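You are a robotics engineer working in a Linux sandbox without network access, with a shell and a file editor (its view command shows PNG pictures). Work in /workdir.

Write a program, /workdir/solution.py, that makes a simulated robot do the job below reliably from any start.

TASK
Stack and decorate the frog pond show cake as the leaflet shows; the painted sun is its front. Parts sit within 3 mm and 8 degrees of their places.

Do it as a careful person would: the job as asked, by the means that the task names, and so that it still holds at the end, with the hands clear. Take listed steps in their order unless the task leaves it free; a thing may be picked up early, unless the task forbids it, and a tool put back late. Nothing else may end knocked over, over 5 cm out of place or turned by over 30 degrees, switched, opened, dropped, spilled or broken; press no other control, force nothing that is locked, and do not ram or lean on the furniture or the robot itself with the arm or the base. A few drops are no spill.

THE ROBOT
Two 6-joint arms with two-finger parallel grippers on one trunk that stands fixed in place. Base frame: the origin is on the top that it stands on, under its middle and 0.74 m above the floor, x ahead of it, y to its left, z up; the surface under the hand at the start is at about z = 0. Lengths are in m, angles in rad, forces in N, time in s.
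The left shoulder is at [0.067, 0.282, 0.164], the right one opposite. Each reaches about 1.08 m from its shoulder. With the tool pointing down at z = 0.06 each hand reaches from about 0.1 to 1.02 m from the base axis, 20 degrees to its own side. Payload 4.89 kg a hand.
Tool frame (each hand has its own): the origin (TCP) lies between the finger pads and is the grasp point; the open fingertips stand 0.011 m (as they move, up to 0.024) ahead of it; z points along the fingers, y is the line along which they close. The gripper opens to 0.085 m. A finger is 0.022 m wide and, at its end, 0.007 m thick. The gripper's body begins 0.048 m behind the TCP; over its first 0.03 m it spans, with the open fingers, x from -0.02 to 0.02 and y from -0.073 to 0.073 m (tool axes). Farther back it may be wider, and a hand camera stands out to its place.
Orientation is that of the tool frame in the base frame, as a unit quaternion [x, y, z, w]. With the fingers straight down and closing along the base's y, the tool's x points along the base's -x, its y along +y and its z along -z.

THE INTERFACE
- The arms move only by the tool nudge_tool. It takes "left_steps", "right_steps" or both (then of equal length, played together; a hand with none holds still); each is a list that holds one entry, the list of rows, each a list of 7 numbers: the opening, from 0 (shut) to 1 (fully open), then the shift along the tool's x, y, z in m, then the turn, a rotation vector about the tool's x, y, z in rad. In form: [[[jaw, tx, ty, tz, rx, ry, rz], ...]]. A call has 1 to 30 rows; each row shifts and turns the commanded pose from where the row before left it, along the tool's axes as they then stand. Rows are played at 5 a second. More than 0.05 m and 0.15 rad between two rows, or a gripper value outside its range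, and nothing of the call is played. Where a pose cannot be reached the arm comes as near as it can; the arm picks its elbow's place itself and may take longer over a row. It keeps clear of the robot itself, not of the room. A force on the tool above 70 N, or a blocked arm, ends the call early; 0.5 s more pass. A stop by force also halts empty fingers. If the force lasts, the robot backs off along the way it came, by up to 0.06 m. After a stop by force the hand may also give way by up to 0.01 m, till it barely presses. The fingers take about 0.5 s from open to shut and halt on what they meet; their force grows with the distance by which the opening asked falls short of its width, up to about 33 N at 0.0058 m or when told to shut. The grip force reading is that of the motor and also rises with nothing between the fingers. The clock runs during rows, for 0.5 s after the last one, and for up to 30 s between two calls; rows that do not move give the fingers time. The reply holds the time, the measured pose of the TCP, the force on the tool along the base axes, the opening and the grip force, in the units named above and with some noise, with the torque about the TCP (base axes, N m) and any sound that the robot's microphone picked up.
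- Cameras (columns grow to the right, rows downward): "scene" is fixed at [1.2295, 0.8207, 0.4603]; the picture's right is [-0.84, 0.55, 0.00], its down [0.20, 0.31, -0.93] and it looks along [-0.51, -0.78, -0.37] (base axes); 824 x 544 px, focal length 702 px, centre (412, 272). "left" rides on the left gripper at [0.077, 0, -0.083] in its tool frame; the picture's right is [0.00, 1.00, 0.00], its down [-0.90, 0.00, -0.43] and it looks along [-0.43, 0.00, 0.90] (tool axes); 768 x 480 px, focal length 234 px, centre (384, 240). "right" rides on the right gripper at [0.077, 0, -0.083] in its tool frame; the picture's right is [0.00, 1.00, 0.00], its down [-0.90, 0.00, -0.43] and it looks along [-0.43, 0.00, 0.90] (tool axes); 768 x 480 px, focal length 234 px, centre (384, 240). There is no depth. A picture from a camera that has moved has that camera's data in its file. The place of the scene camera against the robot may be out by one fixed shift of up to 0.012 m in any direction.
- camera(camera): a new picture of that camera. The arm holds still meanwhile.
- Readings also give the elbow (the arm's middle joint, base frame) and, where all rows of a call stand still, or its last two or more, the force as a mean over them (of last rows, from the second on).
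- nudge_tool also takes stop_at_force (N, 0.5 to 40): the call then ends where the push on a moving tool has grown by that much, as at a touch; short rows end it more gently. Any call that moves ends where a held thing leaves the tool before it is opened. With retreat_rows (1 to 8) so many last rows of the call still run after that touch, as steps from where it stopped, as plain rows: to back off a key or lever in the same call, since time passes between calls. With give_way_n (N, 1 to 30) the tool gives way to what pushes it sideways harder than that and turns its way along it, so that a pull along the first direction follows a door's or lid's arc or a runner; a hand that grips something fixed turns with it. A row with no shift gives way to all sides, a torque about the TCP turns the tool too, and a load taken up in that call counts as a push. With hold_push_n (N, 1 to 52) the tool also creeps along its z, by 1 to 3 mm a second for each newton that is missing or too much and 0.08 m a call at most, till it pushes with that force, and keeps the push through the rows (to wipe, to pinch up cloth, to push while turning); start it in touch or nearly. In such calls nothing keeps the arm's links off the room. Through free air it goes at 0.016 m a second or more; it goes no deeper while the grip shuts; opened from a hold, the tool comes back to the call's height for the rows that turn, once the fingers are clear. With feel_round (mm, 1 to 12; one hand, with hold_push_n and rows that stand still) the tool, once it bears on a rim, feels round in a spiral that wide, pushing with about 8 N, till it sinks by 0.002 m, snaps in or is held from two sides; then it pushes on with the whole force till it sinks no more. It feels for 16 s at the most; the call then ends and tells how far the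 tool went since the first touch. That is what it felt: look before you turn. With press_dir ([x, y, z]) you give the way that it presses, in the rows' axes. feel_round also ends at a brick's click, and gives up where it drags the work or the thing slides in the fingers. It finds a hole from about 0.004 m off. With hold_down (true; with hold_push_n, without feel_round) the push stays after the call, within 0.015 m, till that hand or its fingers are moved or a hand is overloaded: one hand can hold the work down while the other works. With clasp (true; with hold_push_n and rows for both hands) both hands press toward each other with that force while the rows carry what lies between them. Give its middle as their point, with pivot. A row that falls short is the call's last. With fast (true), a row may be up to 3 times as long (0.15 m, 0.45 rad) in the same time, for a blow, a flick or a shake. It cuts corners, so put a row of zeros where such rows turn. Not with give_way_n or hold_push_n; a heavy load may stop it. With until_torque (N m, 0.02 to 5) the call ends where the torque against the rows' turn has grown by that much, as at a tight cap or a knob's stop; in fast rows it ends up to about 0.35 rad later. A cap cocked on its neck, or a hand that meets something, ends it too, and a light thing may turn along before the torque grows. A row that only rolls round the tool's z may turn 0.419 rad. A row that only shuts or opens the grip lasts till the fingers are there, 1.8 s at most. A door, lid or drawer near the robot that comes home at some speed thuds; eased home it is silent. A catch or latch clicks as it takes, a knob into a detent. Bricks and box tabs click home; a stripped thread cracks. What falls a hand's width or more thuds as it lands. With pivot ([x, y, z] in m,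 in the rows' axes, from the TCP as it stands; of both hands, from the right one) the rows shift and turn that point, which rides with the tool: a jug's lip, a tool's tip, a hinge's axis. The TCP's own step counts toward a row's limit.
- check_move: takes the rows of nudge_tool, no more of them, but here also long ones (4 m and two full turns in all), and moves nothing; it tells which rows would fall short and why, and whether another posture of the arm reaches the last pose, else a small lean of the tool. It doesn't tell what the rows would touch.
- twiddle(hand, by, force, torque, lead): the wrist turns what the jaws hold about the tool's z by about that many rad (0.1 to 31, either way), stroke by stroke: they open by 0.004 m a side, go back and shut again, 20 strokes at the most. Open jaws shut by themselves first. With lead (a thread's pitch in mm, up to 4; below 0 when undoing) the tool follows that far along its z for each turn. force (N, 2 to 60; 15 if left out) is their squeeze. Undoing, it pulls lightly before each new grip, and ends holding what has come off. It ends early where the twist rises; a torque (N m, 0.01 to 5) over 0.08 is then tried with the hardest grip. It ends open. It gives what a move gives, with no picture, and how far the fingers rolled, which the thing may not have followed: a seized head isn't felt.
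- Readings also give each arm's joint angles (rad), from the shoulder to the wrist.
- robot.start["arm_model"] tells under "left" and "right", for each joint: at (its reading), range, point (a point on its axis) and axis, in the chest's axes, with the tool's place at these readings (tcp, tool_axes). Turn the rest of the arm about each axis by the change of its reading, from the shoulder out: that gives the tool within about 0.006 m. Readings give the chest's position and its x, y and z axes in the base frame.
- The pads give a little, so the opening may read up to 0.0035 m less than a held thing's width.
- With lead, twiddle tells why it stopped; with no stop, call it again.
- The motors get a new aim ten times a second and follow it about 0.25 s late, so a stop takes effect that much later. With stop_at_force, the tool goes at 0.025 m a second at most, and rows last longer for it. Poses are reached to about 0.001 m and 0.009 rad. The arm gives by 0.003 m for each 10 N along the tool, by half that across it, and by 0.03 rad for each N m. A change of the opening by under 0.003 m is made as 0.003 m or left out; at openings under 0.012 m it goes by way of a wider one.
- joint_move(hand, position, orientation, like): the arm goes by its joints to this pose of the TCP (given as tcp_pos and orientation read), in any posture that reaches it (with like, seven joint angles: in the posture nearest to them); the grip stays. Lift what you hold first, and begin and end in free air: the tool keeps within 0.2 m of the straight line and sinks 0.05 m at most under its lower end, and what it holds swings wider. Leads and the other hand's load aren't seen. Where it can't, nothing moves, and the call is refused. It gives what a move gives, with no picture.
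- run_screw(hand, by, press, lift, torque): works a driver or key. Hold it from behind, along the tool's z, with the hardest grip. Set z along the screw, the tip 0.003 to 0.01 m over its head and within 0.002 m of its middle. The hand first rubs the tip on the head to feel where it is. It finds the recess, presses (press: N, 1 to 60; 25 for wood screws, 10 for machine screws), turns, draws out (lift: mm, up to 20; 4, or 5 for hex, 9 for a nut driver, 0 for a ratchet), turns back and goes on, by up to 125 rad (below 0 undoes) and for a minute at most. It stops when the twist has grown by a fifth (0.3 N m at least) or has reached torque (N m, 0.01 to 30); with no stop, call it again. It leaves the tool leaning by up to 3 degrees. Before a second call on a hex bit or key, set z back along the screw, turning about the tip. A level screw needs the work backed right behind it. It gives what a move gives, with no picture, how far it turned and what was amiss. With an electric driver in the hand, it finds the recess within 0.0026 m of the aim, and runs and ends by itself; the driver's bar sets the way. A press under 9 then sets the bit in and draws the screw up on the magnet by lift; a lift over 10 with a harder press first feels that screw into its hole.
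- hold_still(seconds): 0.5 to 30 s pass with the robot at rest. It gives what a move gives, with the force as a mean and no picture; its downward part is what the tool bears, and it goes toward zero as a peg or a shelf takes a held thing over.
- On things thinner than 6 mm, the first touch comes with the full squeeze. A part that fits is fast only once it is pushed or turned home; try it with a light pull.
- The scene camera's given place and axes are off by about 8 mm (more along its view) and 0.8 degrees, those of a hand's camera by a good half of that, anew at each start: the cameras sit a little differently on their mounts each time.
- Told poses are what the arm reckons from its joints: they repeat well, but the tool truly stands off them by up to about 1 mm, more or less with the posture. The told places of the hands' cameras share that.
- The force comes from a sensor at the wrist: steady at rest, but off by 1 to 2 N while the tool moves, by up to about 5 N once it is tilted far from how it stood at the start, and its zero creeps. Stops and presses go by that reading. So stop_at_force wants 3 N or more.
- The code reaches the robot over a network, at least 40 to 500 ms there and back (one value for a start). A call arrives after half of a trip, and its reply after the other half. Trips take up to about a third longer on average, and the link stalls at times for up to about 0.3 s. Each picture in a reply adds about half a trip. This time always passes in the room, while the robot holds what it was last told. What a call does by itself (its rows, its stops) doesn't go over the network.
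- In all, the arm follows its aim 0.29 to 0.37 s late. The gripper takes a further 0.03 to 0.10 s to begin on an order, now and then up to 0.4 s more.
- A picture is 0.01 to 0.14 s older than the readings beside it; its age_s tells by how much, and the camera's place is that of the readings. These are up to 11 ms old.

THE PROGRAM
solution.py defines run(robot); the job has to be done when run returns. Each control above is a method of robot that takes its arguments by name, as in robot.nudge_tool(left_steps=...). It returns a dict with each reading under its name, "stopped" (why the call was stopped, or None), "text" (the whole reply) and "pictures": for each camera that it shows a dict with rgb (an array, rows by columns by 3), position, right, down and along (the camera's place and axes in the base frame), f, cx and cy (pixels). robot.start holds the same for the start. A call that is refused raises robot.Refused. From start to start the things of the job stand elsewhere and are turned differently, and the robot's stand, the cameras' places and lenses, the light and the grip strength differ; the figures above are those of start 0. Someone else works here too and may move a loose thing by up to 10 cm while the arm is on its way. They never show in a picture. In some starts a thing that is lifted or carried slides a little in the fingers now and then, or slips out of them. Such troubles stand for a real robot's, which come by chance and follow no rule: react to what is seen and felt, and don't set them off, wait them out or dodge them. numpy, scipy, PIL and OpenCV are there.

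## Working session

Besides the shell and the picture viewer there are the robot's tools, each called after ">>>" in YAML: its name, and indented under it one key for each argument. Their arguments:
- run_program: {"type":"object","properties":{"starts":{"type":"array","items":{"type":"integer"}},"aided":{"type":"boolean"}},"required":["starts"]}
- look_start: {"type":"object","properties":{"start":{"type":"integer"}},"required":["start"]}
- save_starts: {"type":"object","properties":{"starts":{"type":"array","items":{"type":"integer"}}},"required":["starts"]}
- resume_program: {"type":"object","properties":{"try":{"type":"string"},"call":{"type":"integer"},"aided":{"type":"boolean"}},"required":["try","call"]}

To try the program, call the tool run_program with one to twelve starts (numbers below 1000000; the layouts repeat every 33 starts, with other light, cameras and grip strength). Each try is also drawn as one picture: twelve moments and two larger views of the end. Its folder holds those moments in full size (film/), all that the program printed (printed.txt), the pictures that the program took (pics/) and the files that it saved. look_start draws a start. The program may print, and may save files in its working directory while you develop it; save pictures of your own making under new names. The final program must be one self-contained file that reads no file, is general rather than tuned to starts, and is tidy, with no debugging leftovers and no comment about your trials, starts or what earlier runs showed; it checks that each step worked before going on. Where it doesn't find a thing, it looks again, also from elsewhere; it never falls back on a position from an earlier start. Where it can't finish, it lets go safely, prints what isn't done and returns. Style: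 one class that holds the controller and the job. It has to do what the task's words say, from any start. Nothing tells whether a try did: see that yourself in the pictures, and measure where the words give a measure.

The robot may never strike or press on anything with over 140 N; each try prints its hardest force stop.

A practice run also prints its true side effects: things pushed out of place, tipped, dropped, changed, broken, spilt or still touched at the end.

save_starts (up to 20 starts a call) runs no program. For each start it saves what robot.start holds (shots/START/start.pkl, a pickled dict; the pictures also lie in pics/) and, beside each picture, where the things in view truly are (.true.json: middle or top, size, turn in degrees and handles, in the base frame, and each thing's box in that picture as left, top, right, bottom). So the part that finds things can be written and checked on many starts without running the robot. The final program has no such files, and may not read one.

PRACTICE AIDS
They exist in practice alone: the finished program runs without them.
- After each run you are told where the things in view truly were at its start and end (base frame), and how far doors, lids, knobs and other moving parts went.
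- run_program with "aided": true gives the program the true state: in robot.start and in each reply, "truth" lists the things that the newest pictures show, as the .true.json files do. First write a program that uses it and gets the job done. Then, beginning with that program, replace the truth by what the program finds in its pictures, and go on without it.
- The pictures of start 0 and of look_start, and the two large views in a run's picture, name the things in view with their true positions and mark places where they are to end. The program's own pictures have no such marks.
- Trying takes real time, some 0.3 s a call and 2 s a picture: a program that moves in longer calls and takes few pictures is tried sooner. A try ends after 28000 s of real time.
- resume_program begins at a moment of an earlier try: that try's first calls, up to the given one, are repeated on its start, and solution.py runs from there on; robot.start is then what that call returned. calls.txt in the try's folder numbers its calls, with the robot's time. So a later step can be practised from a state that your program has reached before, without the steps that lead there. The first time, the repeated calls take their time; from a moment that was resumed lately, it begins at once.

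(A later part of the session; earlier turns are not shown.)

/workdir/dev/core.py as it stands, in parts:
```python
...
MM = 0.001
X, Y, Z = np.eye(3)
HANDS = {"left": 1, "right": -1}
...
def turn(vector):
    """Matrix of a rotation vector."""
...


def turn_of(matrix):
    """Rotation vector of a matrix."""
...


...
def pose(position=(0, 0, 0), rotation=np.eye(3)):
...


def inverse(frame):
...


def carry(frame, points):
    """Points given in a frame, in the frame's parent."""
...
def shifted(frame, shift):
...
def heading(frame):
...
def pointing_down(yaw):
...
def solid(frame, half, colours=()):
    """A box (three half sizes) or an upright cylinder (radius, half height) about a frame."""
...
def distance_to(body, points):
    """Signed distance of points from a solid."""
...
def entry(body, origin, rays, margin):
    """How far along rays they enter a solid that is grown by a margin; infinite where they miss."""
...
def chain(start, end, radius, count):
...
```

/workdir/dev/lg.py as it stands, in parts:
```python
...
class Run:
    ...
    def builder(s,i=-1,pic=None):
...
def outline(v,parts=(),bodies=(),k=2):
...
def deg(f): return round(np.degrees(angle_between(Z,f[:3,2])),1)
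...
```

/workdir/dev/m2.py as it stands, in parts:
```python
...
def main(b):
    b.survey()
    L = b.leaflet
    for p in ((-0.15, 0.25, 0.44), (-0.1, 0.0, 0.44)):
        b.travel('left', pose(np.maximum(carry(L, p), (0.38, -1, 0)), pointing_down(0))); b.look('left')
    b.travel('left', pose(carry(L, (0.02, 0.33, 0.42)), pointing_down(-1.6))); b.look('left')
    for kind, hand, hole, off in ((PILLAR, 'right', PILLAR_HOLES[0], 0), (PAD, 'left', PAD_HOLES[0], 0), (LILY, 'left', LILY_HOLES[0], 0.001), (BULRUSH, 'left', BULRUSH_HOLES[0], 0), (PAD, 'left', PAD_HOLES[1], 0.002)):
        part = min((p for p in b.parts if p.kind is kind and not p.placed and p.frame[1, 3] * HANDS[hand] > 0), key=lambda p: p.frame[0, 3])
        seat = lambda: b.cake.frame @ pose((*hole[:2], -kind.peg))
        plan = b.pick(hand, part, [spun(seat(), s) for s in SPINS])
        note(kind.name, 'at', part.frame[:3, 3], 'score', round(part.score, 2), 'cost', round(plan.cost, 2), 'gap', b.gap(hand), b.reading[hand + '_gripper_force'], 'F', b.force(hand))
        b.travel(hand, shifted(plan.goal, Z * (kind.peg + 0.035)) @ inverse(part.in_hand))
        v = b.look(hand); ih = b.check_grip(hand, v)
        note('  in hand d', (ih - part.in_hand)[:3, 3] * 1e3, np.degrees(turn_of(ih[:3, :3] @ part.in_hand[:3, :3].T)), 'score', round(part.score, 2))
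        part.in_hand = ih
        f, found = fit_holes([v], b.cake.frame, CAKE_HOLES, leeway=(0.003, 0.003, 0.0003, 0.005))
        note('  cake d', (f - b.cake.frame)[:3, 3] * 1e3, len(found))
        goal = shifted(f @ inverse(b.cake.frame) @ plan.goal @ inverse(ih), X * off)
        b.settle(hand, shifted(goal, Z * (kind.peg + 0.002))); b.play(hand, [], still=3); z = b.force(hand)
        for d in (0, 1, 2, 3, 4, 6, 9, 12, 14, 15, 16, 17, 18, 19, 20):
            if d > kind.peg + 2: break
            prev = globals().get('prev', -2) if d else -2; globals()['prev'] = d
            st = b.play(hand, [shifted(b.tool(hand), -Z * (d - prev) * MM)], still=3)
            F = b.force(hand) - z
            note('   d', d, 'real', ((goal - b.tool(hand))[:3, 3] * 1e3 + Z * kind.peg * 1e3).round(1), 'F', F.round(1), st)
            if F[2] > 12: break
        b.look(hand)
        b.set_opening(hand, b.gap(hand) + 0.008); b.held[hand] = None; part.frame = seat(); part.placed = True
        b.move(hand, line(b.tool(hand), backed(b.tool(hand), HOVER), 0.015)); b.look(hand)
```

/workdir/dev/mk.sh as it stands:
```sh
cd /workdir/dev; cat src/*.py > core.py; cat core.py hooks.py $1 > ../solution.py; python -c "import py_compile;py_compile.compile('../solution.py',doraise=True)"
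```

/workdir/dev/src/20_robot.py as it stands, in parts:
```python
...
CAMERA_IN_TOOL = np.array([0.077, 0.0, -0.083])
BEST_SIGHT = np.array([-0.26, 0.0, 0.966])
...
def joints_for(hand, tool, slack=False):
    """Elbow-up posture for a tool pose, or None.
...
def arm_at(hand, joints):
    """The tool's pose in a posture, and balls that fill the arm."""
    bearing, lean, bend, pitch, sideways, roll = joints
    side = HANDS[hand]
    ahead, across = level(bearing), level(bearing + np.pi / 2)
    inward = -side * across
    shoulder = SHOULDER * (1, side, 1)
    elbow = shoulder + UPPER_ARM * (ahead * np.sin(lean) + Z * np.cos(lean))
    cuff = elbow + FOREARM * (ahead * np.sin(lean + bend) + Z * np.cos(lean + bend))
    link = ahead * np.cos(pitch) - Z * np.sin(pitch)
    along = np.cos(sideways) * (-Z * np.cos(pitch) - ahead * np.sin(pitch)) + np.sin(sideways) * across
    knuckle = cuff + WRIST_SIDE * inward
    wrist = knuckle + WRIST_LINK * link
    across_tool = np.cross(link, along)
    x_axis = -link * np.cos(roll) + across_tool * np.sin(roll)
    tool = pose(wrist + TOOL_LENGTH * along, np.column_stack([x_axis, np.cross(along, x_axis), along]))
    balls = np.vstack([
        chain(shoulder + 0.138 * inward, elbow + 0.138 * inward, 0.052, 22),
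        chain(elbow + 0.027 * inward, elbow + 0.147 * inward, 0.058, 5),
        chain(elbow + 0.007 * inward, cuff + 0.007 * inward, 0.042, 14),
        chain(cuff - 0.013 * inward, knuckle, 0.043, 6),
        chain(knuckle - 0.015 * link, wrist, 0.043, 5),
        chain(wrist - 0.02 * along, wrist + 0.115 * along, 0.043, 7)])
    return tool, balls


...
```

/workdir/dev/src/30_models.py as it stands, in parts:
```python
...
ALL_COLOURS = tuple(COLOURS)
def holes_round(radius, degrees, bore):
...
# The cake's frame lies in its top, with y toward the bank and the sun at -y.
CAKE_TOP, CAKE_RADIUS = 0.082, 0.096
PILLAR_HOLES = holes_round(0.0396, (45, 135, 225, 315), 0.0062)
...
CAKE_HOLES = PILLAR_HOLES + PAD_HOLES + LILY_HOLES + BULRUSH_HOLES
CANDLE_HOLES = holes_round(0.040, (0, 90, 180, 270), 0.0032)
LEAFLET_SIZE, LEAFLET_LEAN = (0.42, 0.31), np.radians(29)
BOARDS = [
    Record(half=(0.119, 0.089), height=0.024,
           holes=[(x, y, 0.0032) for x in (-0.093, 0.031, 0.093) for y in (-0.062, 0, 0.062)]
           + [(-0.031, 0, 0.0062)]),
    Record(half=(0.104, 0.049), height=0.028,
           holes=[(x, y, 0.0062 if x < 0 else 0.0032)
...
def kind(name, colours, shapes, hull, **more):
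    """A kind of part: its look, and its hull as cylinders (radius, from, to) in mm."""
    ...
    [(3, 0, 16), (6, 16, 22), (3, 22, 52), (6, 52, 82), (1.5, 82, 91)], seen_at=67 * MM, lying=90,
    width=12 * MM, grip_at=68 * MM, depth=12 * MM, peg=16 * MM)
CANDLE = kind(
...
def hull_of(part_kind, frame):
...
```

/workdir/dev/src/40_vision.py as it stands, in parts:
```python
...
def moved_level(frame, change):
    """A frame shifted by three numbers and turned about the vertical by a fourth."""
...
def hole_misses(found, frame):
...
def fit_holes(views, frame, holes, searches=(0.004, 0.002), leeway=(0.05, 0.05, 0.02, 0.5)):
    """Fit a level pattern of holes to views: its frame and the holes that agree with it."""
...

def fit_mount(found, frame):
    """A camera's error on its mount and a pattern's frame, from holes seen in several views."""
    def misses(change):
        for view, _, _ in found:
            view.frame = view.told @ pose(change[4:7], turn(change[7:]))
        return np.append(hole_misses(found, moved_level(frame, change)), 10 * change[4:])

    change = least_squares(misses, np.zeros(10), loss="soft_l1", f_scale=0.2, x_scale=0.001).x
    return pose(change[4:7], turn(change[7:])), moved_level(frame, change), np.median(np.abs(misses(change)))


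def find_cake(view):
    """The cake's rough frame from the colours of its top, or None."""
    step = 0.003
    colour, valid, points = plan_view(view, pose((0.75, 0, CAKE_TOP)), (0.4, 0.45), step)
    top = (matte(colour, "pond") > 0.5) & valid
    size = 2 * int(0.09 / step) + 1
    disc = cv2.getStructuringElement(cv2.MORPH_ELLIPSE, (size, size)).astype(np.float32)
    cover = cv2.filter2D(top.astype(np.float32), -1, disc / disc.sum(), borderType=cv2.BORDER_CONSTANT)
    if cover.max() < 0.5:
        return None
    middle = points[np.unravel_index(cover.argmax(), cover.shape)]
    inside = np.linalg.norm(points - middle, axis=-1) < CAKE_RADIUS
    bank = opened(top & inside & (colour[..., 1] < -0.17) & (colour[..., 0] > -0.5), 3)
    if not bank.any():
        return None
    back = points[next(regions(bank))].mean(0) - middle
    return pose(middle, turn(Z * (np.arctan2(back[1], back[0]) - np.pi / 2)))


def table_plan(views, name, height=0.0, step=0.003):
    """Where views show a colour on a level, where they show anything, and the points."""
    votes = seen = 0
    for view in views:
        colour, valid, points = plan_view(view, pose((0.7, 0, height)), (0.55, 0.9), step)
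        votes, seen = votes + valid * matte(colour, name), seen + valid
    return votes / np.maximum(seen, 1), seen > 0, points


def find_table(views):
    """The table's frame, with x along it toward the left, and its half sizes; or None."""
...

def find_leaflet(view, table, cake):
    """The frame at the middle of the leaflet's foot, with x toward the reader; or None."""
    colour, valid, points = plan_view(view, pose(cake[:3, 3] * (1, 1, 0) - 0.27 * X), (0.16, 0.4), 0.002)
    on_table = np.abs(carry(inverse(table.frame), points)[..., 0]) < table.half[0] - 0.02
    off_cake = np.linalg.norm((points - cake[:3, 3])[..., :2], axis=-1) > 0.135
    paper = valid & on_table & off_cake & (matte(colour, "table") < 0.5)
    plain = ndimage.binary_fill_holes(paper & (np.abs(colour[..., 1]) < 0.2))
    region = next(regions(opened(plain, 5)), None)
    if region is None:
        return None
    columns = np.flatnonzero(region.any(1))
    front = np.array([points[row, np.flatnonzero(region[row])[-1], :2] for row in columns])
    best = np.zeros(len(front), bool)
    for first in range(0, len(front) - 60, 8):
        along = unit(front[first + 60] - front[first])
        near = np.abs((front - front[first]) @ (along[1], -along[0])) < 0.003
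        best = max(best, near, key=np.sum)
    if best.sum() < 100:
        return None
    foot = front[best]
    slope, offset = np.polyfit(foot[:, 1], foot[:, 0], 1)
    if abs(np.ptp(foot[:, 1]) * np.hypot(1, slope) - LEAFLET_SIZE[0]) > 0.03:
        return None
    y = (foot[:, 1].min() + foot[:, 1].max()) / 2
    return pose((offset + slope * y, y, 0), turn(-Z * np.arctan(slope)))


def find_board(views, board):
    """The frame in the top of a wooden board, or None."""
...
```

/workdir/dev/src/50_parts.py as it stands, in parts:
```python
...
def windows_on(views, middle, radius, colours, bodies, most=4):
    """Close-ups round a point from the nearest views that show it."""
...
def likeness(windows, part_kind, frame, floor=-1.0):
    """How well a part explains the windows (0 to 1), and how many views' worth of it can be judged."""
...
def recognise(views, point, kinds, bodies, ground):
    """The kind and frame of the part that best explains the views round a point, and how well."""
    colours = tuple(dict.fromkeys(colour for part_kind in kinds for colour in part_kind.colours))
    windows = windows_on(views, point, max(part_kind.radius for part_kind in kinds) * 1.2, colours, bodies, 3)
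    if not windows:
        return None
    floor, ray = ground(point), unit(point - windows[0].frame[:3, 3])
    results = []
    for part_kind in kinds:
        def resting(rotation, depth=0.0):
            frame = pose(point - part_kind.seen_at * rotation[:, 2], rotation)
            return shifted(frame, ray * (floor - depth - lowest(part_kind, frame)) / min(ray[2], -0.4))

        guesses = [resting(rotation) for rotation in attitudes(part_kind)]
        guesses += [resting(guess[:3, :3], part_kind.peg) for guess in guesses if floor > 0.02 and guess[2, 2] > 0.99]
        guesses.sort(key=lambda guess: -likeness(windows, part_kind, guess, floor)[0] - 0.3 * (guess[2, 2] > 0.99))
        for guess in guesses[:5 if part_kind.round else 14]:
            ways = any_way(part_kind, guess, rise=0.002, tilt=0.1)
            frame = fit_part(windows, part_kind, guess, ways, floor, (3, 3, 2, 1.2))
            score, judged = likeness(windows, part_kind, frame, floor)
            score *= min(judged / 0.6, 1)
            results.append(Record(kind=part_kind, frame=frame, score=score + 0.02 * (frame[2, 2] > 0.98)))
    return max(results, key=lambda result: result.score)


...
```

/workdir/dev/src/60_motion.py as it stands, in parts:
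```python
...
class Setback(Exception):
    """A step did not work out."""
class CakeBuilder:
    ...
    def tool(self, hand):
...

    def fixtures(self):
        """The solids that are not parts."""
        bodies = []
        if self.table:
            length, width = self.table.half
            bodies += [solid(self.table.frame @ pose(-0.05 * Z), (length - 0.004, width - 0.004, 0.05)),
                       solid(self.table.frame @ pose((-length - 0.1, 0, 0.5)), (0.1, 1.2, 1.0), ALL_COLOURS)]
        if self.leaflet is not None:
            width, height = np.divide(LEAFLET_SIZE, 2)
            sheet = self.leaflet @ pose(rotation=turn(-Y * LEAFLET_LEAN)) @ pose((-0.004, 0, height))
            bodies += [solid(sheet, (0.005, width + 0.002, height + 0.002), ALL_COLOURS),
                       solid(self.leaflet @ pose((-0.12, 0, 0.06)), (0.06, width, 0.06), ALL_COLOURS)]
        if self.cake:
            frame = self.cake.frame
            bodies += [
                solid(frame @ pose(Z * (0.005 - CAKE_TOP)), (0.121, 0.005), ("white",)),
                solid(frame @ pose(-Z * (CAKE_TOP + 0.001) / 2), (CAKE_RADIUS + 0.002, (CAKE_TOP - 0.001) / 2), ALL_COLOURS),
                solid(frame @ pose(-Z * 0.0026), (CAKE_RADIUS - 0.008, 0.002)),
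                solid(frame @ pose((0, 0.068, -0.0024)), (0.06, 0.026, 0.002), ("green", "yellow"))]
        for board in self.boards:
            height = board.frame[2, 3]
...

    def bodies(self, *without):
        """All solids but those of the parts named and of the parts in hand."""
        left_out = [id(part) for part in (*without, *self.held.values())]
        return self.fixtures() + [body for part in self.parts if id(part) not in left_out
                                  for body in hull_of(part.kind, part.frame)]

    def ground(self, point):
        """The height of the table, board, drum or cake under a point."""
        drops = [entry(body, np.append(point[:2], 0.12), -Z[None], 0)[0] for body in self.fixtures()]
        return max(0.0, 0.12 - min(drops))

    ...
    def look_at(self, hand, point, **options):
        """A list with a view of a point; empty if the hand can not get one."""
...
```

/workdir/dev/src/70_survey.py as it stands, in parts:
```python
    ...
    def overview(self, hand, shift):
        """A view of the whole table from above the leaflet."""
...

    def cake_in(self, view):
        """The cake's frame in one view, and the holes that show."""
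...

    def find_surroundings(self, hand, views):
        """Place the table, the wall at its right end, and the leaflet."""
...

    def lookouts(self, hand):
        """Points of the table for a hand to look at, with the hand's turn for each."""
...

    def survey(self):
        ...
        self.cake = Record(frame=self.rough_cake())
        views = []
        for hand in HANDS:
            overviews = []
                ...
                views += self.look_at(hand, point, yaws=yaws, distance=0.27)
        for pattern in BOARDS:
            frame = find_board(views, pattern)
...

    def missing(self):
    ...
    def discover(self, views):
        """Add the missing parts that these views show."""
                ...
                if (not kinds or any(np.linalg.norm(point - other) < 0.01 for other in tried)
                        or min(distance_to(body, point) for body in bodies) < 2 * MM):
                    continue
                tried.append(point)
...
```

```bash
cd /workdir/dev; sed -i 's/(0.42, 0.31), np.radians(29)/(0.424, 0.306), np.radians(30)/' src/30_models.py
python - <<'E'
s=open('src/60_motion.py').read()
old=s[s.index('    def fixtures('):s.index('    def bodies(')]
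new='''    def barriers(self):
        """The wall at the table's right end, and the leaflet with its stand."""
        if self.leaflet is None:
            return []
        width, height = np.divide(LEAFLET_SIZE, 2)
        sheet = self.leaflet @ pose(rotation=turn(-Y * LEAFLET_LEAN)) @ pose((0, 0, height))
        return [solid(self.table.frame @ pose((-self.table.half[0] - 0.1, 0, 0.5)), (0.1, 1.2, 1.0), ALL_COLOURS),
                solid(sheet, (0.004, width + 0.002, height), ALL_COLOURS),
                solid(self.leaflet @ pose((-0.098, 0, 0)), (0.098, width, 0.004), ALL_COLOURS),
                solid(self.leaflet @ pose((-0.135, 0, 0.075)), (0.045, 0.135, 0.075), ALL_COLOURS)]

    def supports(self):
        """The table, the cake and the boards, each with the colours it may be mistaken for."""
        if self.leaflet is None:
            return []

        def slab(frame, half, top, thickness, colours=(), at=(0, 0)):
            return solid(frame @ pose((*at, top - thickness / 2)), (*half, thickness / 2), colours)

        cake = self.cake.frame
        bodies = [slab(self.table.frame, self.table.half - 0.004, 0, 0.1),
                  slab(cake, [DRUM_RADIUS], 0.01 - CAKE_TOP, 0.01, ("white",)),
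                  slab(cake, [CAKE_RADIUS + 0.002], -0.0004, CAKE_TOP, ALL_COLOURS),
                  slab(cake, [CAKE_RADIUS - 0.008], -0.0002, MM)]
        bodies += [slab(cake, [radius], 0, MM, ("green", "yellow"), (x, y)) for x, y, radius in BANK]
        for board in self.boards:
            bodies += [slab(board.frame, board.half, -0.0002, board.frame[2, 3], ("brown", "yellow")),
                       slab(board.frame, np.subtract(board.half, 0.004), 0, MM, ("yellow",))]
        return bodies

'''
s=s.replace(old,new)
s=s.replace('''        return self.fixtures() + [body for part in self.parts if id(part) not in left_out
                                  for body in hull_of(part.kind, part.frame)]''','''        return self.barriers() + self.supports() + [
            body for part in self.parts if id(part) not in left_out for body in hull_of(part.kind, part.frame)]''')
s=s.replace('''        drops = [entry(body, np.append(point[:2], 0.12), -Z[None], 0)[0] for body in self.fixtures()]
        return max(0.0, 0.12 - min(drops))''','''        return max(0.0, 1 - min(entry(body, np.append(point[:2], 1), -Z[None], 0)[0] for body in self.supports()))''')
open('src/60_motion.py','w').write(s)
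s=open('src/30_models.py').read()
s=s.replace('CAKE_TOP, CAKE_RADIUS = 0.082, 0.096','CAKE_TOP, CAKE_RADIUS, DRUM_RADIUS = 0.082, 0.096, 0.121\nBANK = holes_round(0.068, range(38, 143, 26), 0.03)')
open('src/30_models.py','w').write(s)

s=open('src/40_vision.py').read()
old=s[s.index('def fit_mount('):s.index('def find_cake(')]
new='''def fit_mount(found, frame):
    """A camera's error on its mount, a pattern's frame and the miss, from holes seen in several views."""
    def misses(change):
        for view, _, _ in found:
            view.frame = view.told @ pose(change[4:7], turn(change[7:]))
        return np.append(hole_misses(found, moved_level(frame, change)), 30 * change[4:])

    change = np.zeros(10)
    for scale in (3, 0.3):
        change = least_squares(misses, change, loss="cauchy", f_scale=scale, x_scale=0.001).x
    return pose(change[4:7], turn(change[7:])), moved_level(frame, change), np.percentile(np.abs(misses(change)), 80)


'''
s=s.replace(old,new)
s=s.replace('''def table_plan(''','''def cake_in(view, yaw=None):
    """The cake's frame by the holes in one view, and those holes; its turn may be given roughly."""
    frame = find_cake(view)
    if frame is None:
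        return None, []
    yaws = heading(frame) + np.radians((0, -10, 10, -20, 20, -30, 30, -40, 40)) if yaw is None else [yaw]
    return max((fit_holes([view], pose(frame[:3, 3], turn(Z * yaw)), CAKE_HOLES, (0.009, 0.003)) for yaw in yaws),
               key=lambda fit: len(fit[1]))


def table_plan(''')
open('src/40_vision.py','w').write(s)

s=open('src/70_survey.py').read()
old=s[s.index('    def cake_in('):s.index('    def lookouts(')]
new='''    def find_surroundings(self, views):
        """Place the table, with the wall at its right end, and the leaflet."""
        table = find_table(views)
        leaflets = [find_leaflet(view, *table, self.cake.frame) for view in views] if table else []
        for leaflet in leaflets:
            if leaflet is not None:
                self.table, self.leaflet = Record(frame=table[0], half=table[1]), leaflet
                break

    def calibrate(self, hand, views):
        """Find a camera's error on its mount from the cake's holes; returns these and more views."""
        middle, yaw = self.cake.frame[:3, 3], heading(self.cake.frame)
        for twist, tilt in ((0, -0.3 * Y), (1.4, 0.2 * X), (-1.4, -0.2 * X)):
            views = views + self.look_at(hand, middle, yaws=(twist,), tilt=tilt, distance=0.17)
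        for point, yaws in self.lookouts(hand)[:3]:
            views = views + self.look_at(hand, point, yaws=yaws, distance=0.27)
        for twist, tilt in ((0, 0.1 * X), (0.7, -0.2 * Y), (-0.7, -0.2 * Y), (1.8, -0.2 * Y)):
            fits = [cake_in(view, yaw)[1] for view in views]
            found = [item for fit in fits if len(fit) >= 6 for item in fit]
            if len(found) >= 45:
                mount, frame, miss = fit_mount(found, self.cake.frame)
                if miss < 0.35 and np.linalg.norm(turn_of(mount[:3, :3])) < 0.04:
                    break
            views = views + self.look_at(hand, middle, yaws=(twist,), tilt=tilt, distance=0.17)
        else:
            raise Setback(f"the {hand} camera could not be calibrated")
        first = not any(offset.any() for offset in self.offset.values())
        self.offset[hand] = (Z * (CAKE_TOP - frame[2, 3]) if first else middle - frame[:3, 3])
        self.mount[hand], self.cake.frame = mount, shifted(frame, self.offset[hand])
        for view in views:
            view.told = shifted(view.told, self.offset[hand])
            view.frame = view.told @ mount
        return views

'''
s=s.replace(old,new)
old=s[s.index('        views = []\n        for hand in HANDS:'):s.index('        for pattern in BOARDS')]
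new='''        views, overviews = [], []
        for hand in HANDS:
            own = []
            for shift in ((0, 0, 0), (-0.06, -0.08 * HANDS[hand], 0.03), (0.06, 0.08 * HANDS[hand], 0.03)):
                own.append(self.overview(hand, shift))
                if views:
                    break
                frame, found = cake_in(own[-1])
                if len(found) >= 7:
                    self.cake.frame = frame
                    self.find_surroundings(own)
                if self.leaflet is not None:
                    break
            else:
                raise Setback("the table or the leaflet is not to be seen")
            views, overviews = views + self.calibrate(hand, own), overviews + own
            self.find_surroundings(overviews)
'''
s=s.replace(old,new)
s=s.replace("""or min(distance_to(body, point) for body in bodies) < 2 * MM):""","""or min(distance_to(body, point) for body in bodies) < 2 * MM
                        or min(distance_to(body, point) for body in self.barriers()) < 0.015):""")
open('src/70_survey.py','w').write(s)
s=open('src/40_vision.py').read()
s=s.replace('def find_leaflet(view, table, cake):','def find_leaflet(view, table, half, cake):').replace('inverse(table.frame), points)[..., 0]) < table.half[0]','inverse(table), points)[..., 0]) < half[0]')
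open('src/40_vision.py','w').write(s)
s=open('src/50_parts.py').read()
s=s.replace('''    windows = windows_on(views, point, max(part_kind.radius for part_kind in kinds) * 1.2, colours, bodies, 3)
    if not windows:
        return None
''','''    witnesses = windows_on(views, point, max(part_kind.radius for part_kind in kinds) * 1.2, colours, bodies, 6)
    windows = witnesses[:3]
    if not windows:
        return None
''').replace('score, judged = likeness(windows, part_kind, frame, floor)\n            score *=','score, judged = likeness(witnesses, part_kind, frame, floor)\n            score *=')
open('src/50_parts.py','w').write(s)
E
sh mk.sh m2.py
cat > t3.py <<'E'
from lg import *
def resurvey(name,verbose=True):
    r=Run(name);b=r.builder();s=int(r.dir.split('start')[-1])
    idx=[i for i,e in enumerate(r.L[:-1]) if e['hand']!='scene' and ('survey' in e['by'] or 'calibrate' in e['by'] or 'search' in e['by'])]
    V=[r.view(i) for i in idx]
    for h in HANDS:
        vs=[v for v in V if v.hand==h]
        for v in vs: v.told=shifted(v.told,-b.offset[h]);v.frame=v.told
        fits=[cake_in(v,heading(b.cake.frame))[1] for v in vs];found=[i for f in fits if len(f)>=6 for i in f]
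        m,f,miss=fit_mount(found,b.cake.frame)
        off=Z*(CAKE_TOP-f[2,3]) if h=='left' else b.cake.frame[:3,3]-f[:3,3];b.cake.frame=shifted(f,off)
        if verbose: print(h,[len(f) for f in fits],m[:3,3],np.degrees(turn_of(m[:3,:3])).round(2),round(miss,2),off,np.degrees(heading(f)).round(2))
        for v in vs: v.told=shifted(v.told,off);v.frame=v.told@m
    b.boards=[Record(frame=find_board(V,p),half=p.half,holes=p.holes) for p in BOARDS]
    b.parts=[];t=time.time();b.discover(V)
    return r,b,V,s
def compare(b,s,all=True):
    truth=json.load(open(f'../shots/{s%33}/pics/000_scene.true.json'))['things']
    for p in b.parts:
        P=carry(p.frame,p.kind.points);m=(P.min(0)+P.max(0))/2 if deg(p.frame)>20 else carry(p.frame,p.kind.middle);tt=min(truth,key=lambda q:np.linalg.norm(q['centre']-m));d=(m-tt['centre'])*1e3
        ok=np.linalg.norm(d)<30
        if all or p.score<0.6 or deg(p.frame)>8 or ok and (np.linalg.norm(d)>4 or p.kind.name[-3:]!=tt['name'][-3:]):
            print(' ',p.kind.name,m.round(3),deg(p.frame),round(p.score,2),*((tt['name'][-6:],d.round(1),tt['tilt']) if ok else ()))
    print(s,'missing',[k.name for k in b.missing()])
if __name__=='__main__':
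    for n in sys.argv[1:]:
        r,b,V,s=resurvey(n);compare(b,s)
E
python t3.py 007_start0 006_start1; python - <<'E'
from lg import *
r=Run('006_start3');b=r.builder();t=b.tool('left');j=joints_for('left',t,True);a=arm_at('left',j)[1];d=distance_to(b.barriers()[1],a[:,:3])-a[:,3];print(d.min(),d.argmin())
E
```

```text
left [10, 13, 13, 13, 13, 7, 0, 0, 7, 0, 0, 0, 9] [ 0.0006  0.001  -0.0064] [-0.1  -0.22 -0.32] 0.15 [0.     0.     0.0011] -105.43
right [3, 13, 13, 13, 13, 8, 0, 0] [ 0.0013 -0.0002 -0.0021] [ 0.06 -0.01 -0.  ] 0.17 [-0.001   0.0002 -0.0015] -105.41
  middle tier [ 0.647 -0.321  0.042] 1.9 0.7 e tier [ 0.3  0.9 -5.3] 0
  small tier [ 0.834 -0.339  0.024] 2.2 0.67 e tier [-0.3 -0.5  0.7] 0
  bulrush [0.66  0.255 0.054] 0.6 0.48
  water lily [ 0.926 -0.051  0.018] 4.1 0.6 r lily [ 0.6 -0.  -0. ] 0
  candle [ 0.796 -0.151  0.043] 0.9 0.72 candle [-0.5  0.8  0.2] 0
  candle [ 0.791 -0.205  0.042] 0.5 0.66 candle [-0.1  0.6 -0.7] 0
  candle [ 0.845 -0.21   0.042] 0.4 0.75 candle [-0.2 -0.1 -0.6] 0
  candle [ 0.849 -0.156  0.043] 0.8 0.67 candle [-0.6  1.1  0.1] 0
  water lily [0.921 0.351 0.018] 7.3 0.61
  water lily [0.549 0.349 0.018] 3.6 0.57 r lily [-0.6  0.1 -0.2] 0
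  pillar [ 0.923 -0.112  0.036] 0.7 0.82 pillar [-0.2  0.3  1.6] 0
  pillar [ 0.601 -0.121  0.035] 0.3 0.91 pillar [-0.6  0.4  0.7] 0
  pillar [ 0.813 -0.27   0.035] 0.9 0.87 pillar [-0.7  1.6  1.5] 0
  pillar [ 0.906 -0.188  0.035] 0.5 0.85 pillar [-0.2  0.8  1.1] 0
  lily pad [0.928 0.272 0.016] 4.1 0.85 ly pad [-0.3  0.4  1.7] 0
  frog [0.607 0.274 0.025] 7.9 0.77
  lily pad [0.934 0.181 0.016] 1.3 0.86 ly pad [-0.6 -0.   2.3] 0
  lily pad [0.645 0.477 0.016] 4.1 0.76 ly pad [-0.1 -0.   1.8] 0
0 missing ['bulrush']
left [11, 13, 13, 13, 13, 7, 0, 0, 9, 3] [-0.0027  0.0015 -0.0063] [0.26 0.15 0.21] 0.19 [0.     0.     0.0003] -5.2
right [10, 13, 13, 13, 13, 6, 0, 0] [-0.004   0.0045  0.0056] [-0.14  0.27  0.16] 0.18 [0.0004 0.0007 0.    ] -5.16
  middle tier [ 0.653 -0.386  0.043] 1.5 0.71 e tier [ 1.2 -0.7 -4.1] 0
  small tier [ 0.763 -0.159  0.024] 0.6 0.91 e tier [0.2 0.7 0.7] 0
  bulrush [0.543 0.249 0.053] 1.2 0.54
  bulrush [0.549 0.311 0.053] 2.1 0.53
  bulrush [0.553 0.372 0.055] 3.6 0.46
  candle [ 0.676 -0.13   0.043] 1.7 0.73 candle [ 0.7  0.4 -0. ] 0
  candle [ 0.674 -0.183  0.043] 0.9 0.73 candle [0.6 0.7 0.4] 0
  candle [ 0.621 -0.128  0.042] 1.9 0.63 candle [ 0.   0.2 -1.3] 0
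  water lily [0.683 0.408 0.013] 66.7 0.53 r lily [-0.1  2.3  3.4] 67
  candle [ 0.62  -0.181  0.043] 3.2 0.73 candle [ 0.5  0.9 -0.1] 0
  water lily [0.43  0.463 0.02 ] 35.0 0.52 r lily [-0.1  2.   1.6] 0
  water lily [0.526 0.47  0.021] 8.5 0.53
  pillar [ 0.75  -0.24   0.035] 0.2 0.85 pillar [0.  0.5 1.2] 0
  pillar [ 0.544 -0.236  0.036] 0.4 0.88 pillar [0.2 0.5 1.6] 0
  pillar [ 0.468 -0.27   0.035] 0.6 0.89 pillar [-0.1  0.6  1.4] 0
  pillar [0.396 0.114 0.035] 1.3 0.77 pillar [0.4 0.7 1.2] 0
  lily pad [0.458 0.233 0.016] 2.5 0.81 ly pad [0.4 0.5 1.9] 0
  lily pad [0.781 0.364 0.015] 55.3 0.77 ly pad [5.8 5.3 6.3] 56
  frog [0.454 0.373 0.025] 4.2 0.73
  lily pad [0.354 0.419 0.016] 4.3 0.75 ly pad [0.8 0.2 1.9] 0
1 missing []
0.019628906471440256 19
```

```bash
cd /workdir/dev; python - <<'E'
from lg import *
ev=[('006_start1','right',[0.6818,0.0714,0.1809],[-0.236,0.964,-0.025,-0.118]),('006_start3','left',[0.8126,0.0357,0.1728],[-0.075,0.994,0.011,-0.08]),('006_start3','right',[0.7856,0.0632,0.1797],[-0.673,0.739,-0.012,-0.026])]
for n,h,p,q in ev:
    b=Run(n).builder();j=joints_for(h,pose(p,Rotation.from_quat(q).as_matrix()),True);a=arm_at(h,j)[1];d=distance_to(b.barriers()[1],a[:,:3])-a[:,3];print(n,h,j,d.min().round(4),d.argmin(),carry(inverse(b.leaflet),a[d.argmin(),:3]))
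r=Run('006_start3');b=r.builder();print(b.reading)
print(r.L[-2]['state']['reading']['left_tcp_pos'],r.L[-2]['state']['reading']['left_joint angles'])
S=pickle.load(open('../shots/3/start.pkl','rb'));print(S['arm_model']['left'])
im=np.array(Image.open(r.dir+'/film.png').convert('RGB'));print(im.shape)
sheet([cv2.resize(np.array(Image.open(r.dir+'/film/11_30s.png').convert('RGB'))[:,:],None,fx=2,fy=2,interpolation=cv2.INTER_CUBIC)],'a',1)
E
```

```text
006_start1 right [0.4954 0.9724 0.5054 0.2416 0.0112 0.0139] -0.012 11 [-0.1865 -0.2096  0.2894]
006_start3 left [-0.3017  1.1846  0.1197  0.1571 -0.0383 -0.4493] 0.0008 22 [-0.1639  0.2115  0.3241]
006_start3 right [ 0.4439  1.2042  0.0841  0.0428 -0.0381 -1.0327] -0.0043 25 [-0.1707 -0.2138  0.3163]
{'stopped': 'stopped in row 9 (left hand): the arm was blocked (upper arm on something outside); the commanded pose is now the measured one', 'time': 29.5, 'left_tcp_pos': [0.9218, 0.305, 0.216], 'left_orientation': [-0.303, 0.953, -0.001, 0.0], 'left_force': [0.0, 0.1, -0.7], 'left_mean force': [0.2, -0.55, 0.86], 'left_moment': [-0.02, 0.01, 0.0], 'left_finger_gap': 0.0852, 'left_gripper_force': 0.1, 'left_joint angles': [-0.023, 1.114, 0.0, 0.185, 1.299, 1.569, 0.593], 'left_elbow': [0.441, 0.4219, 0.3519], 'right_tcp_pos': [0.3698, -0.2794, 0.4202], 'right_orientation': [-0.001, 1.0, 0.0, 0.0], 'right_force': [-0.2, -0.4, -0.1], 'right_mean force': [-0.51, -0.57, -0.14], 'right_moment': [0.07, -0.03, 0.01], 'right_finger_gap': 0.0852, 'right_gripper_force': 0.1, 'right_joint angles': [0.021, -0.398, 0.0, 1.693, 1.297, 1.571, 0.019], 'right_elbow': [-0.105, -0.416, 0.556], "left joints allow a turn about the tool's z of": [3.665, -2.443], 'the left upper arm leant on something, up to 72 N': '', 'chest position': [0.0, 0.0001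, 0.1639], 'chest axes': [[1.0, -0.0001, 0.0003], [0.0001, 1.0, 0.0002], [-0.0003, -0.0002, 1.0]], 'hardest press of base, trunk or arm so far': '70 N', 'stops so far': 1, 'stopped in row 9 (left hand)': 'the arm was blocked (upper arm on something outside); the commanded pose is now the measured one'}
[0.6498, 0.3004, 0.1945] [-0.024, 0.283, 0.0, 1.644, 1.93, 1.571, 0.0]
{'at': [-0.14102, -0.14469, 0.0, 1.63188, 1.48475, 1.56975, -0.13806], 'range': [[-2.96706, 2.96706], [-1.65806, 1.95477], [0.0, 0.0], [0.03491, 2.86234], [-1.15192, 4.76475], [-2.96706, 2.96706], [-3.05433, 3.05433]], 'point': [[0.06, 0.42, 0.0], [0.0794, 0.2834, 0.0], [0.0794, 0.2834, 0.0], [0.0003, 0.4045, 0.4206], [0.3871, 0.4594, 0.4533], [0.4049, 0.3336, 0.4533], [0.5037, 0.3476, 0.3531]], 'axis': [[0.0, 0.0, -1.0], [-0.1406, 0.9901, 0.0], [0.0, 0.0, 0.0], [-0.1406, 0.9901, 0.0], [0.1406, -0.9901, 0.0], [0.9901, 0.1406, -0.0025], [0.0024, 0.0014, 1.0]], 'slides': [False, False, False, False, False, False, False], 'tcp': [0.5034, 0.3474, 0.211], 'tool_axes': [[-1.0, -0.0029, 0.0024], [-0.0029, 1.0, -0.0014], [-0.0024, -0.0014, -1.0]]}
(1000, 1280, 3)
```

View /workdir/runs/006_start3/film.png

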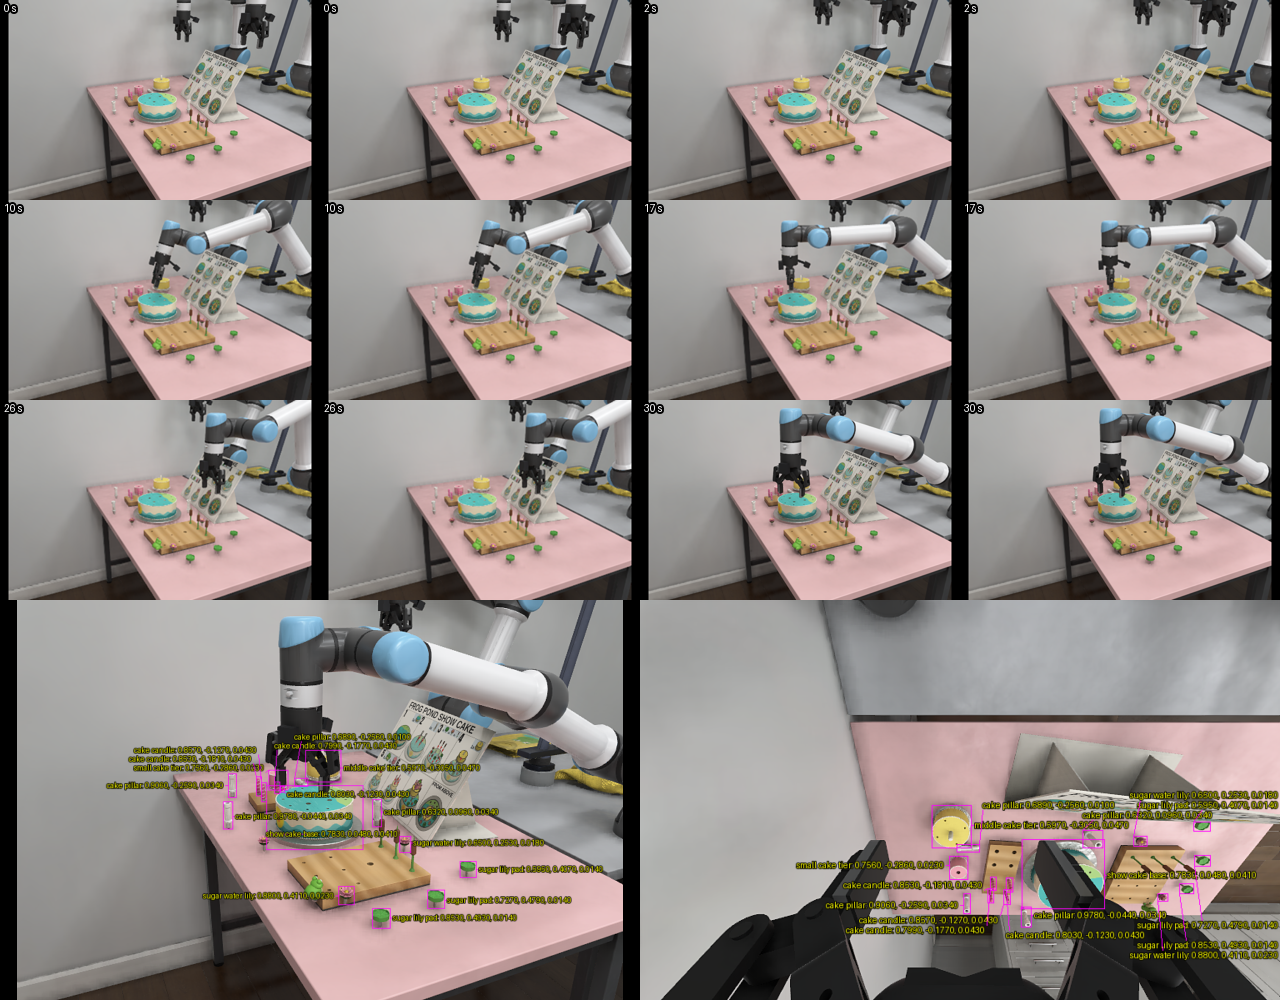

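```bash
cd /workdir/dev; python - <<'E'
from lg import *
import re
r=Run('006_start3');b=r.builder(-2);f=r.builder();b.mount,b.offset,b.leaflet,b.cake=f.mount,f.offset,f.leaflet,f.cake
pt,yaws=b.lookouts('left')[1];hand='left'
bearing = np.arctan2(pt[1] - 0.28, pt[0])
for yaw in yaws:
  for d in (0.27,0.31):
    R=pointing_down(bearing+yaw);tool=pose(pt-R@(CAMERA_IN_TOOL+d*BEST_SIGHT),R);j=joints_for(hand,tool,True);a=arm_at(hand,j)[1];dd=distance_to(b.barriers()[1],a[:,:3])-a[:,3];print(yaw,tool[:3,3],j,dd.min())
j=np.array([0.023,1.114,0.185,0,0,-0.593]);t,a=arm_at('left',j);print(t[:3,3]);c=carry(b.leaflet,(-.15,.212,.264));print(c,a[17:27],np.linalg.norm(a[17:27,:3]-c,axis=1))
E
```

```text
0 [0.9291 0.3001 0.1978] [ 0.0163  1.16    0.1366  0.      0.     -0.0054] 0.006467533349618686
0 [0.9187 0.2999 0.2365] [ 0.0162  1.1769  0.      0.      0.     -0.0054] 0.00013044023992919707
0.6 [0.9278 0.304  0.1978] [ 0.0207  1.1348  0.1877  0.      0.     -0.601 ] 0.01599503922152342
0.6 [0.9194 0.2979 0.2365] [ 0.0139  1.1774  0.      0.      0.     -0.6078] -4.138632595305364e-05
-0.6 [0.928  0.2963 0.1978] [0.0119 1.1512 0.1545 0.     0.     0.5902] 0.009843895692766058
-0.6 [0.9193 0.302  0.2365] [0.0186 1.177  0.     0.     0.     0.5969] 9.694498113527877e-05
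0 [0.9291 0.3001 0.1978] [ 0.0163  1.16    0.1366  0.      0.     -0.0054] 0.006467533349618686
0 [0.9187 0.2999 0.2365] [ 0.0162  1.1769  0.      0.      0.     -0.0054] 0.00013044023992919707
[0.9219 0.3058 0.2147]
[0.4417 0.2759 0.264 ] [[0.3719 0.2891 0.3158 0.052 ]
 [0.39   0.2896 0.3247 0.052 ]
 [0.4082 0.29   0.3336 0.052 ]
 [0.4263 0.2904 0.3425 0.052 ]
 [0.4445 0.2908 0.3515 0.052 ]
 [0.4419 0.4018 0.3515 0.058 ]
 [0.4426 0.3718 0.3515 0.058 ]
 [0.4433 0.3418 0.3515 0.058 ]
 [0.444  0.3118 0.3515 0.058 ]
 [0.4447 0.2818 0.3515 0.058 ]] [0.0879 0.0809 0.0785 0.0813 0.0888 0.1532 0.1298 0.1095 0.0946 0.0877]
```

```bash
cd /workdir/dev; python - <<'E'
s=open('src/20_robot.py').read()
s=s.replace('''    balls = np.vstack([
        chain(shoulder + 0.138 * inward, elbow + 0.138 * inward, 0.052, 22),
        chain(elbow + 0.027 * inward, elbow + 0.147 * inward, 0.058, 5),''','''    doubt = 0.003 / np.clip(bend, 0.2, 1)
    balls = np.vstack([
        chain(shoulder + 0.138 * inward, elbow + 0.138 * inward, 0.047 + doubt, 22),
        chain(elbow + 0.027 * inward, elbow + 0.147 * inward, 0.06 + doubt, 5),''')
open('src/20_robot.py','w').write(s)
s=open('src/30_models.py').read()
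s=s.replace('width=12 * MM, grip_at=68 * MM','likeness=0.33, width=12 * MM, grip_at=68 * MM')
open('src/30_models.py','w').write(s)
s=open('m2.py').read()
a=s.index('    L = b.leaflet');c=s.index('    for kind, hand')
open('m2.py','w').write(s[:a]+s[c:])
E
sh mk.sh m2.py
```

```text
(no output)
```

>>> run_program:
  starts: [0]

```text
start 0: the program ran to its end; ended at 237 s after 111 calls; force stops 0; side effects: none; picture: runs/008_start0/film.png
truly, at the start (base frame, m): show cake base middle [0.717, 0.062, 0.041], turned -105.0 degrees; middle cake tier middle [0.647, -0.322, 0.047], turned 6.0 degrees; small cake tier middle [0.834, -0.338, 0.023], turned -179.0 degrees; cake candle middle [0.845, -0.21, 0.043], turned 85.0 degrees; cake candle middle [0.85, -0.157, 0.043], turned 85.0 degrees; cake candle middle [0.791, -0.206, 0.043], turned 85.0 degrees; cake candle middle [0.796, -0.152, 0.043], turned 85.0 degrees; cake pillar middle [0.814, -0.272, 0.034], turned -75.0 degrees; cake pillar middle [0.602, -0.121, 0.034], turned 117.0 degrees; cake pillar middle [0.906, -0.189, 0.034], turned -131.0 degrees; cake pillar middle [0.923, -0.112, 0.034], turned 109.0 degrees; sugar lily pad middle [0.928, 0.272, 0.014], turned -171.0 degrees; sugar lily pad middle [0.645, 0.477, 0.014], turned 46.0 degrees; sugar lily pad middle [0.935, 0.181, 0.014], turned 83.0 degrees; sugar water lily middle [0.925, -0.051, 0.018], turned -105.0 degrees; sugar water lily middle [0.55, 0.349, 0.018], turned -58.0 degrees
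truly, at the end (base frame, m): show cake base middle [0.745, 0.012, 0.041], turned -105.0 degrees; middle cake tier middle [0.647, -0.322, 0.047], turned 6.0 degrees; small cake tier middle [0.834, -0.338, 0.023], turned -179.0 degrees; cake candle middle [0.845, -0.21, 0.043], turned 85.0 degrees; cake candle middle [0.85, -0.157, 0.043], turned 85.0 degrees; cake candle middle [0.791, -0.206, 0.043], turned 85.0 degrees; cake candle middle [0.796, -0.152, 0.043], turned 85.0 degrees; cake pillar middle [0.814, -0.272, 0.034], turned -75.0 degrees; cake pillar middle [0.735, 0.026, 0.116], turned 87.0 degrees; cake pillar middle [0.906, -0.189, 0.034], turned -131.0 degrees; cake pillar middle [0.923, -0.112, 0.034], turned 109.0 degrees; sugar lily pad middle [0.928, 0.272, 0.014], turned -171.0 degrees; sugar lily pad middle [0.695, -0.013, 0.096], turned 0.0 degrees; sugar lily pad middle [0.935, 0.181, 0.014], turned 83.0 degrees; sugar water lily middle [0.925, -0.051, 0.018], turned -105.0 degrees; sugar water lily middle [0.754, 0.121, 0.03], turned 132.0 degrees
e 1352, in run
    main(b)
    ~~~~^^^
  File "solution.py", line 1374, in main
    plan = b.pick(hand, part, [spun(seat(), s) for s in SPINS])
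  File "solution.py", line 1292, in pick
    raise Setback(f"the {part.kind.name} is not where it was")
<run_path>.Setback: the bulrush is not where it was
```

```bash
cd /workdir; cat runs/008_start0/notes.txt
```

```text
pillar at [ 0.6019 -0.1202  0.    ] score 0.95 cost 0.02 gap 0.0204 32.6 F [-0.1  0.4 -0.4]
  in hand d [0.2355 0.2789 0.1637] [-0.0092 -0.1462  0.    ] score 0.94
  cake d [0. 0. 0.] 0
   d 0 real [-0.1  0.3 -0.2] F [ 0.2  0.  -0. ] None
   d 1 real [0.1 0.3 0.7] F [0.2 0.  0.4] None
   d 2 real [-0.   0.3  0.7] F [ 0.2 -0.   2.5] None
lily pad at [0.6453 0.478  0.0002] score 0.89 cost 0.98 gap 0.03 32.9 F [ 0.3  0.1 -0.6]
  in hand d [0.2325 0.1604 0.0429] [ 0.0133 -0.0627 -0.    ] score 0.62
  cake d [0. 0. 0.] 0
   d 0 real [ 0.4  0.2 -0.1] F [-0.1 -0.6  0. ] None
   d 1 real [ 0.4  0.2 -0.1] F [-0.4 -0.4  2.2] None
   d 2 real [ 0.3  0.2 -0. ] F [-0.7 -0.3  4.2] None
water lily at [ 0.5559  0.3521 -0.0011] score 0.7 cost 0.92 gap 0.0281 32.5 F [-0.4  0.5 -0.4]
  in hand d [1.5225 0.4365 0.5556] [-0.1766  3.2091  0.    ] score 0.49
  cake d [0. 0. 0.] 0
   d 0 real [-0.  -0.2  0.2] F [ 0.1 -0.2  0.2] None
   d 1 real [-0.  -0.2  1. ] F [ 0.4 -0.1  0.4] None
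   d 2 real [-0.2 -0.1  2. ] F [ 0.4 -0.1  0.6] None
Traceback (most recent call last):
  File "solution.py", line 1352, in run
    main(b)
    ~~~~^^^
  File "solution.py", line 1374, in main
    plan = b.pick(hand, part, [spun(seat(), s) for s in SPINS])
  File "solution.py", line 1292, in pick
    raise Setback(f"the {part.kind.name} is not where it was")
<run_path>.Setback: the bulrush is not where it was

cpu 36 sim 236.2 calls 111 pics 34
```

```bash
cd /workdir/dev; python - <<'E'
from lg import *
r=Run('008_start0');n=len(r.files)
print([(i,e['n'],e['hand'],e['by'][-2],e['state']['reading']['time']) for i,e in enumerate(r.L[:-1]) if i>12])
for i in range(12,n):
    v=r.view(i);f,found=cake_in(v,np.radians(-105.4));print(i,None if f is None else f[:3,3],len(found),v.tool[:3,3])
sheet([outline(r.view(i),r.builder(i+1).parts,k=1) for i in (16,17,18,23,27,28)],'a',2,labels=(16,17,18,23,27,28))
E
```

```text
[(13, 31, 'right', 'look_at', 66.9), (14, 33, 'right', 'look_at', 70.4), (15, 35, 'right', 'look_at', 87.4), (16, 37, 'right', 'pick', 89.7), (17, 46, 'right', 'main', 105.9), (18, 52, 'right', 'main', 115.2), (19, 55, 'right', 'main', 119.6), (20, 58, 'left', 'look_at', 127.8), (21, 60, 'left', 'pick', 133.6), (22, 69, 'left', 'main', 155.1), (23, 77, 'left', 'main', 167.4), (24, 80, 'left', 'main', 172.2), (25, 82, 'left', 'look_at', 176.8), (26, 85, 'left', 'pick', 185.1), (27, 87, 'left', 'pick', 190.8), (28, 89, 'left', 'pick', 196.7), (29, 98, 'left', 'main', 216.7), (30, 106, 'left', 'main', 229.2), (31, 109, 'left', 'main', 233.7), (32, 111, 'left', 'look_at', 236.2)]
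12 [0.7161 0.0615 0.0822] 9 [ 0.5805 -0.2995  0.1979]
13 None 0 [ 0.862  -0.3006  0.1956]
14 None 0 [ 0.8752 -0.1145  0.1932]
15 None 0 [ 0.6105 -0.0988  0.1549]
16 None 0 [ 0.6019 -0.1198  0.1165]
17 [0.7445 0.0122 0.0821] 10 [0.7361 0.0273 0.1933]
18 [0.7448 0.0122 0.082 ] 10 [0.7364 0.0272 0.1578]
19 [0.7445 0.0123 0.0821] 10 [0.7363 0.0273 0.1965]
20 None 0 [0.653  0.4972 0.1369]
21 None 0 [0.6449 0.4775 0.0824]
22 [0.7445 0.0121 0.0823] 6 [ 0.6954 -0.0126  0.1587]
23 None 0 [ 0.6959 -0.0126  0.1242]
24 [0.7444 0.012  0.0821] 7 [ 0.6955 -0.0125  0.1614]
25 None 0 [0.557  0.3708 0.1376]
26 None 0 [0.5562 0.344  0.0781]
27 None 0 [0.55   0.3498 0.0832]
28 None 0 [0.5446 0.3462 0.0801]
29 None 0 [0.7369 0.1353 0.1599]
30 None 0 [0.7372 0.1367 0.1236]
31 [0.7444 0.0123 0.0822] 3 [0.7352 0.1387 0.1636]
32 None 0 [0.6806 0.2275 0.134 ]
```

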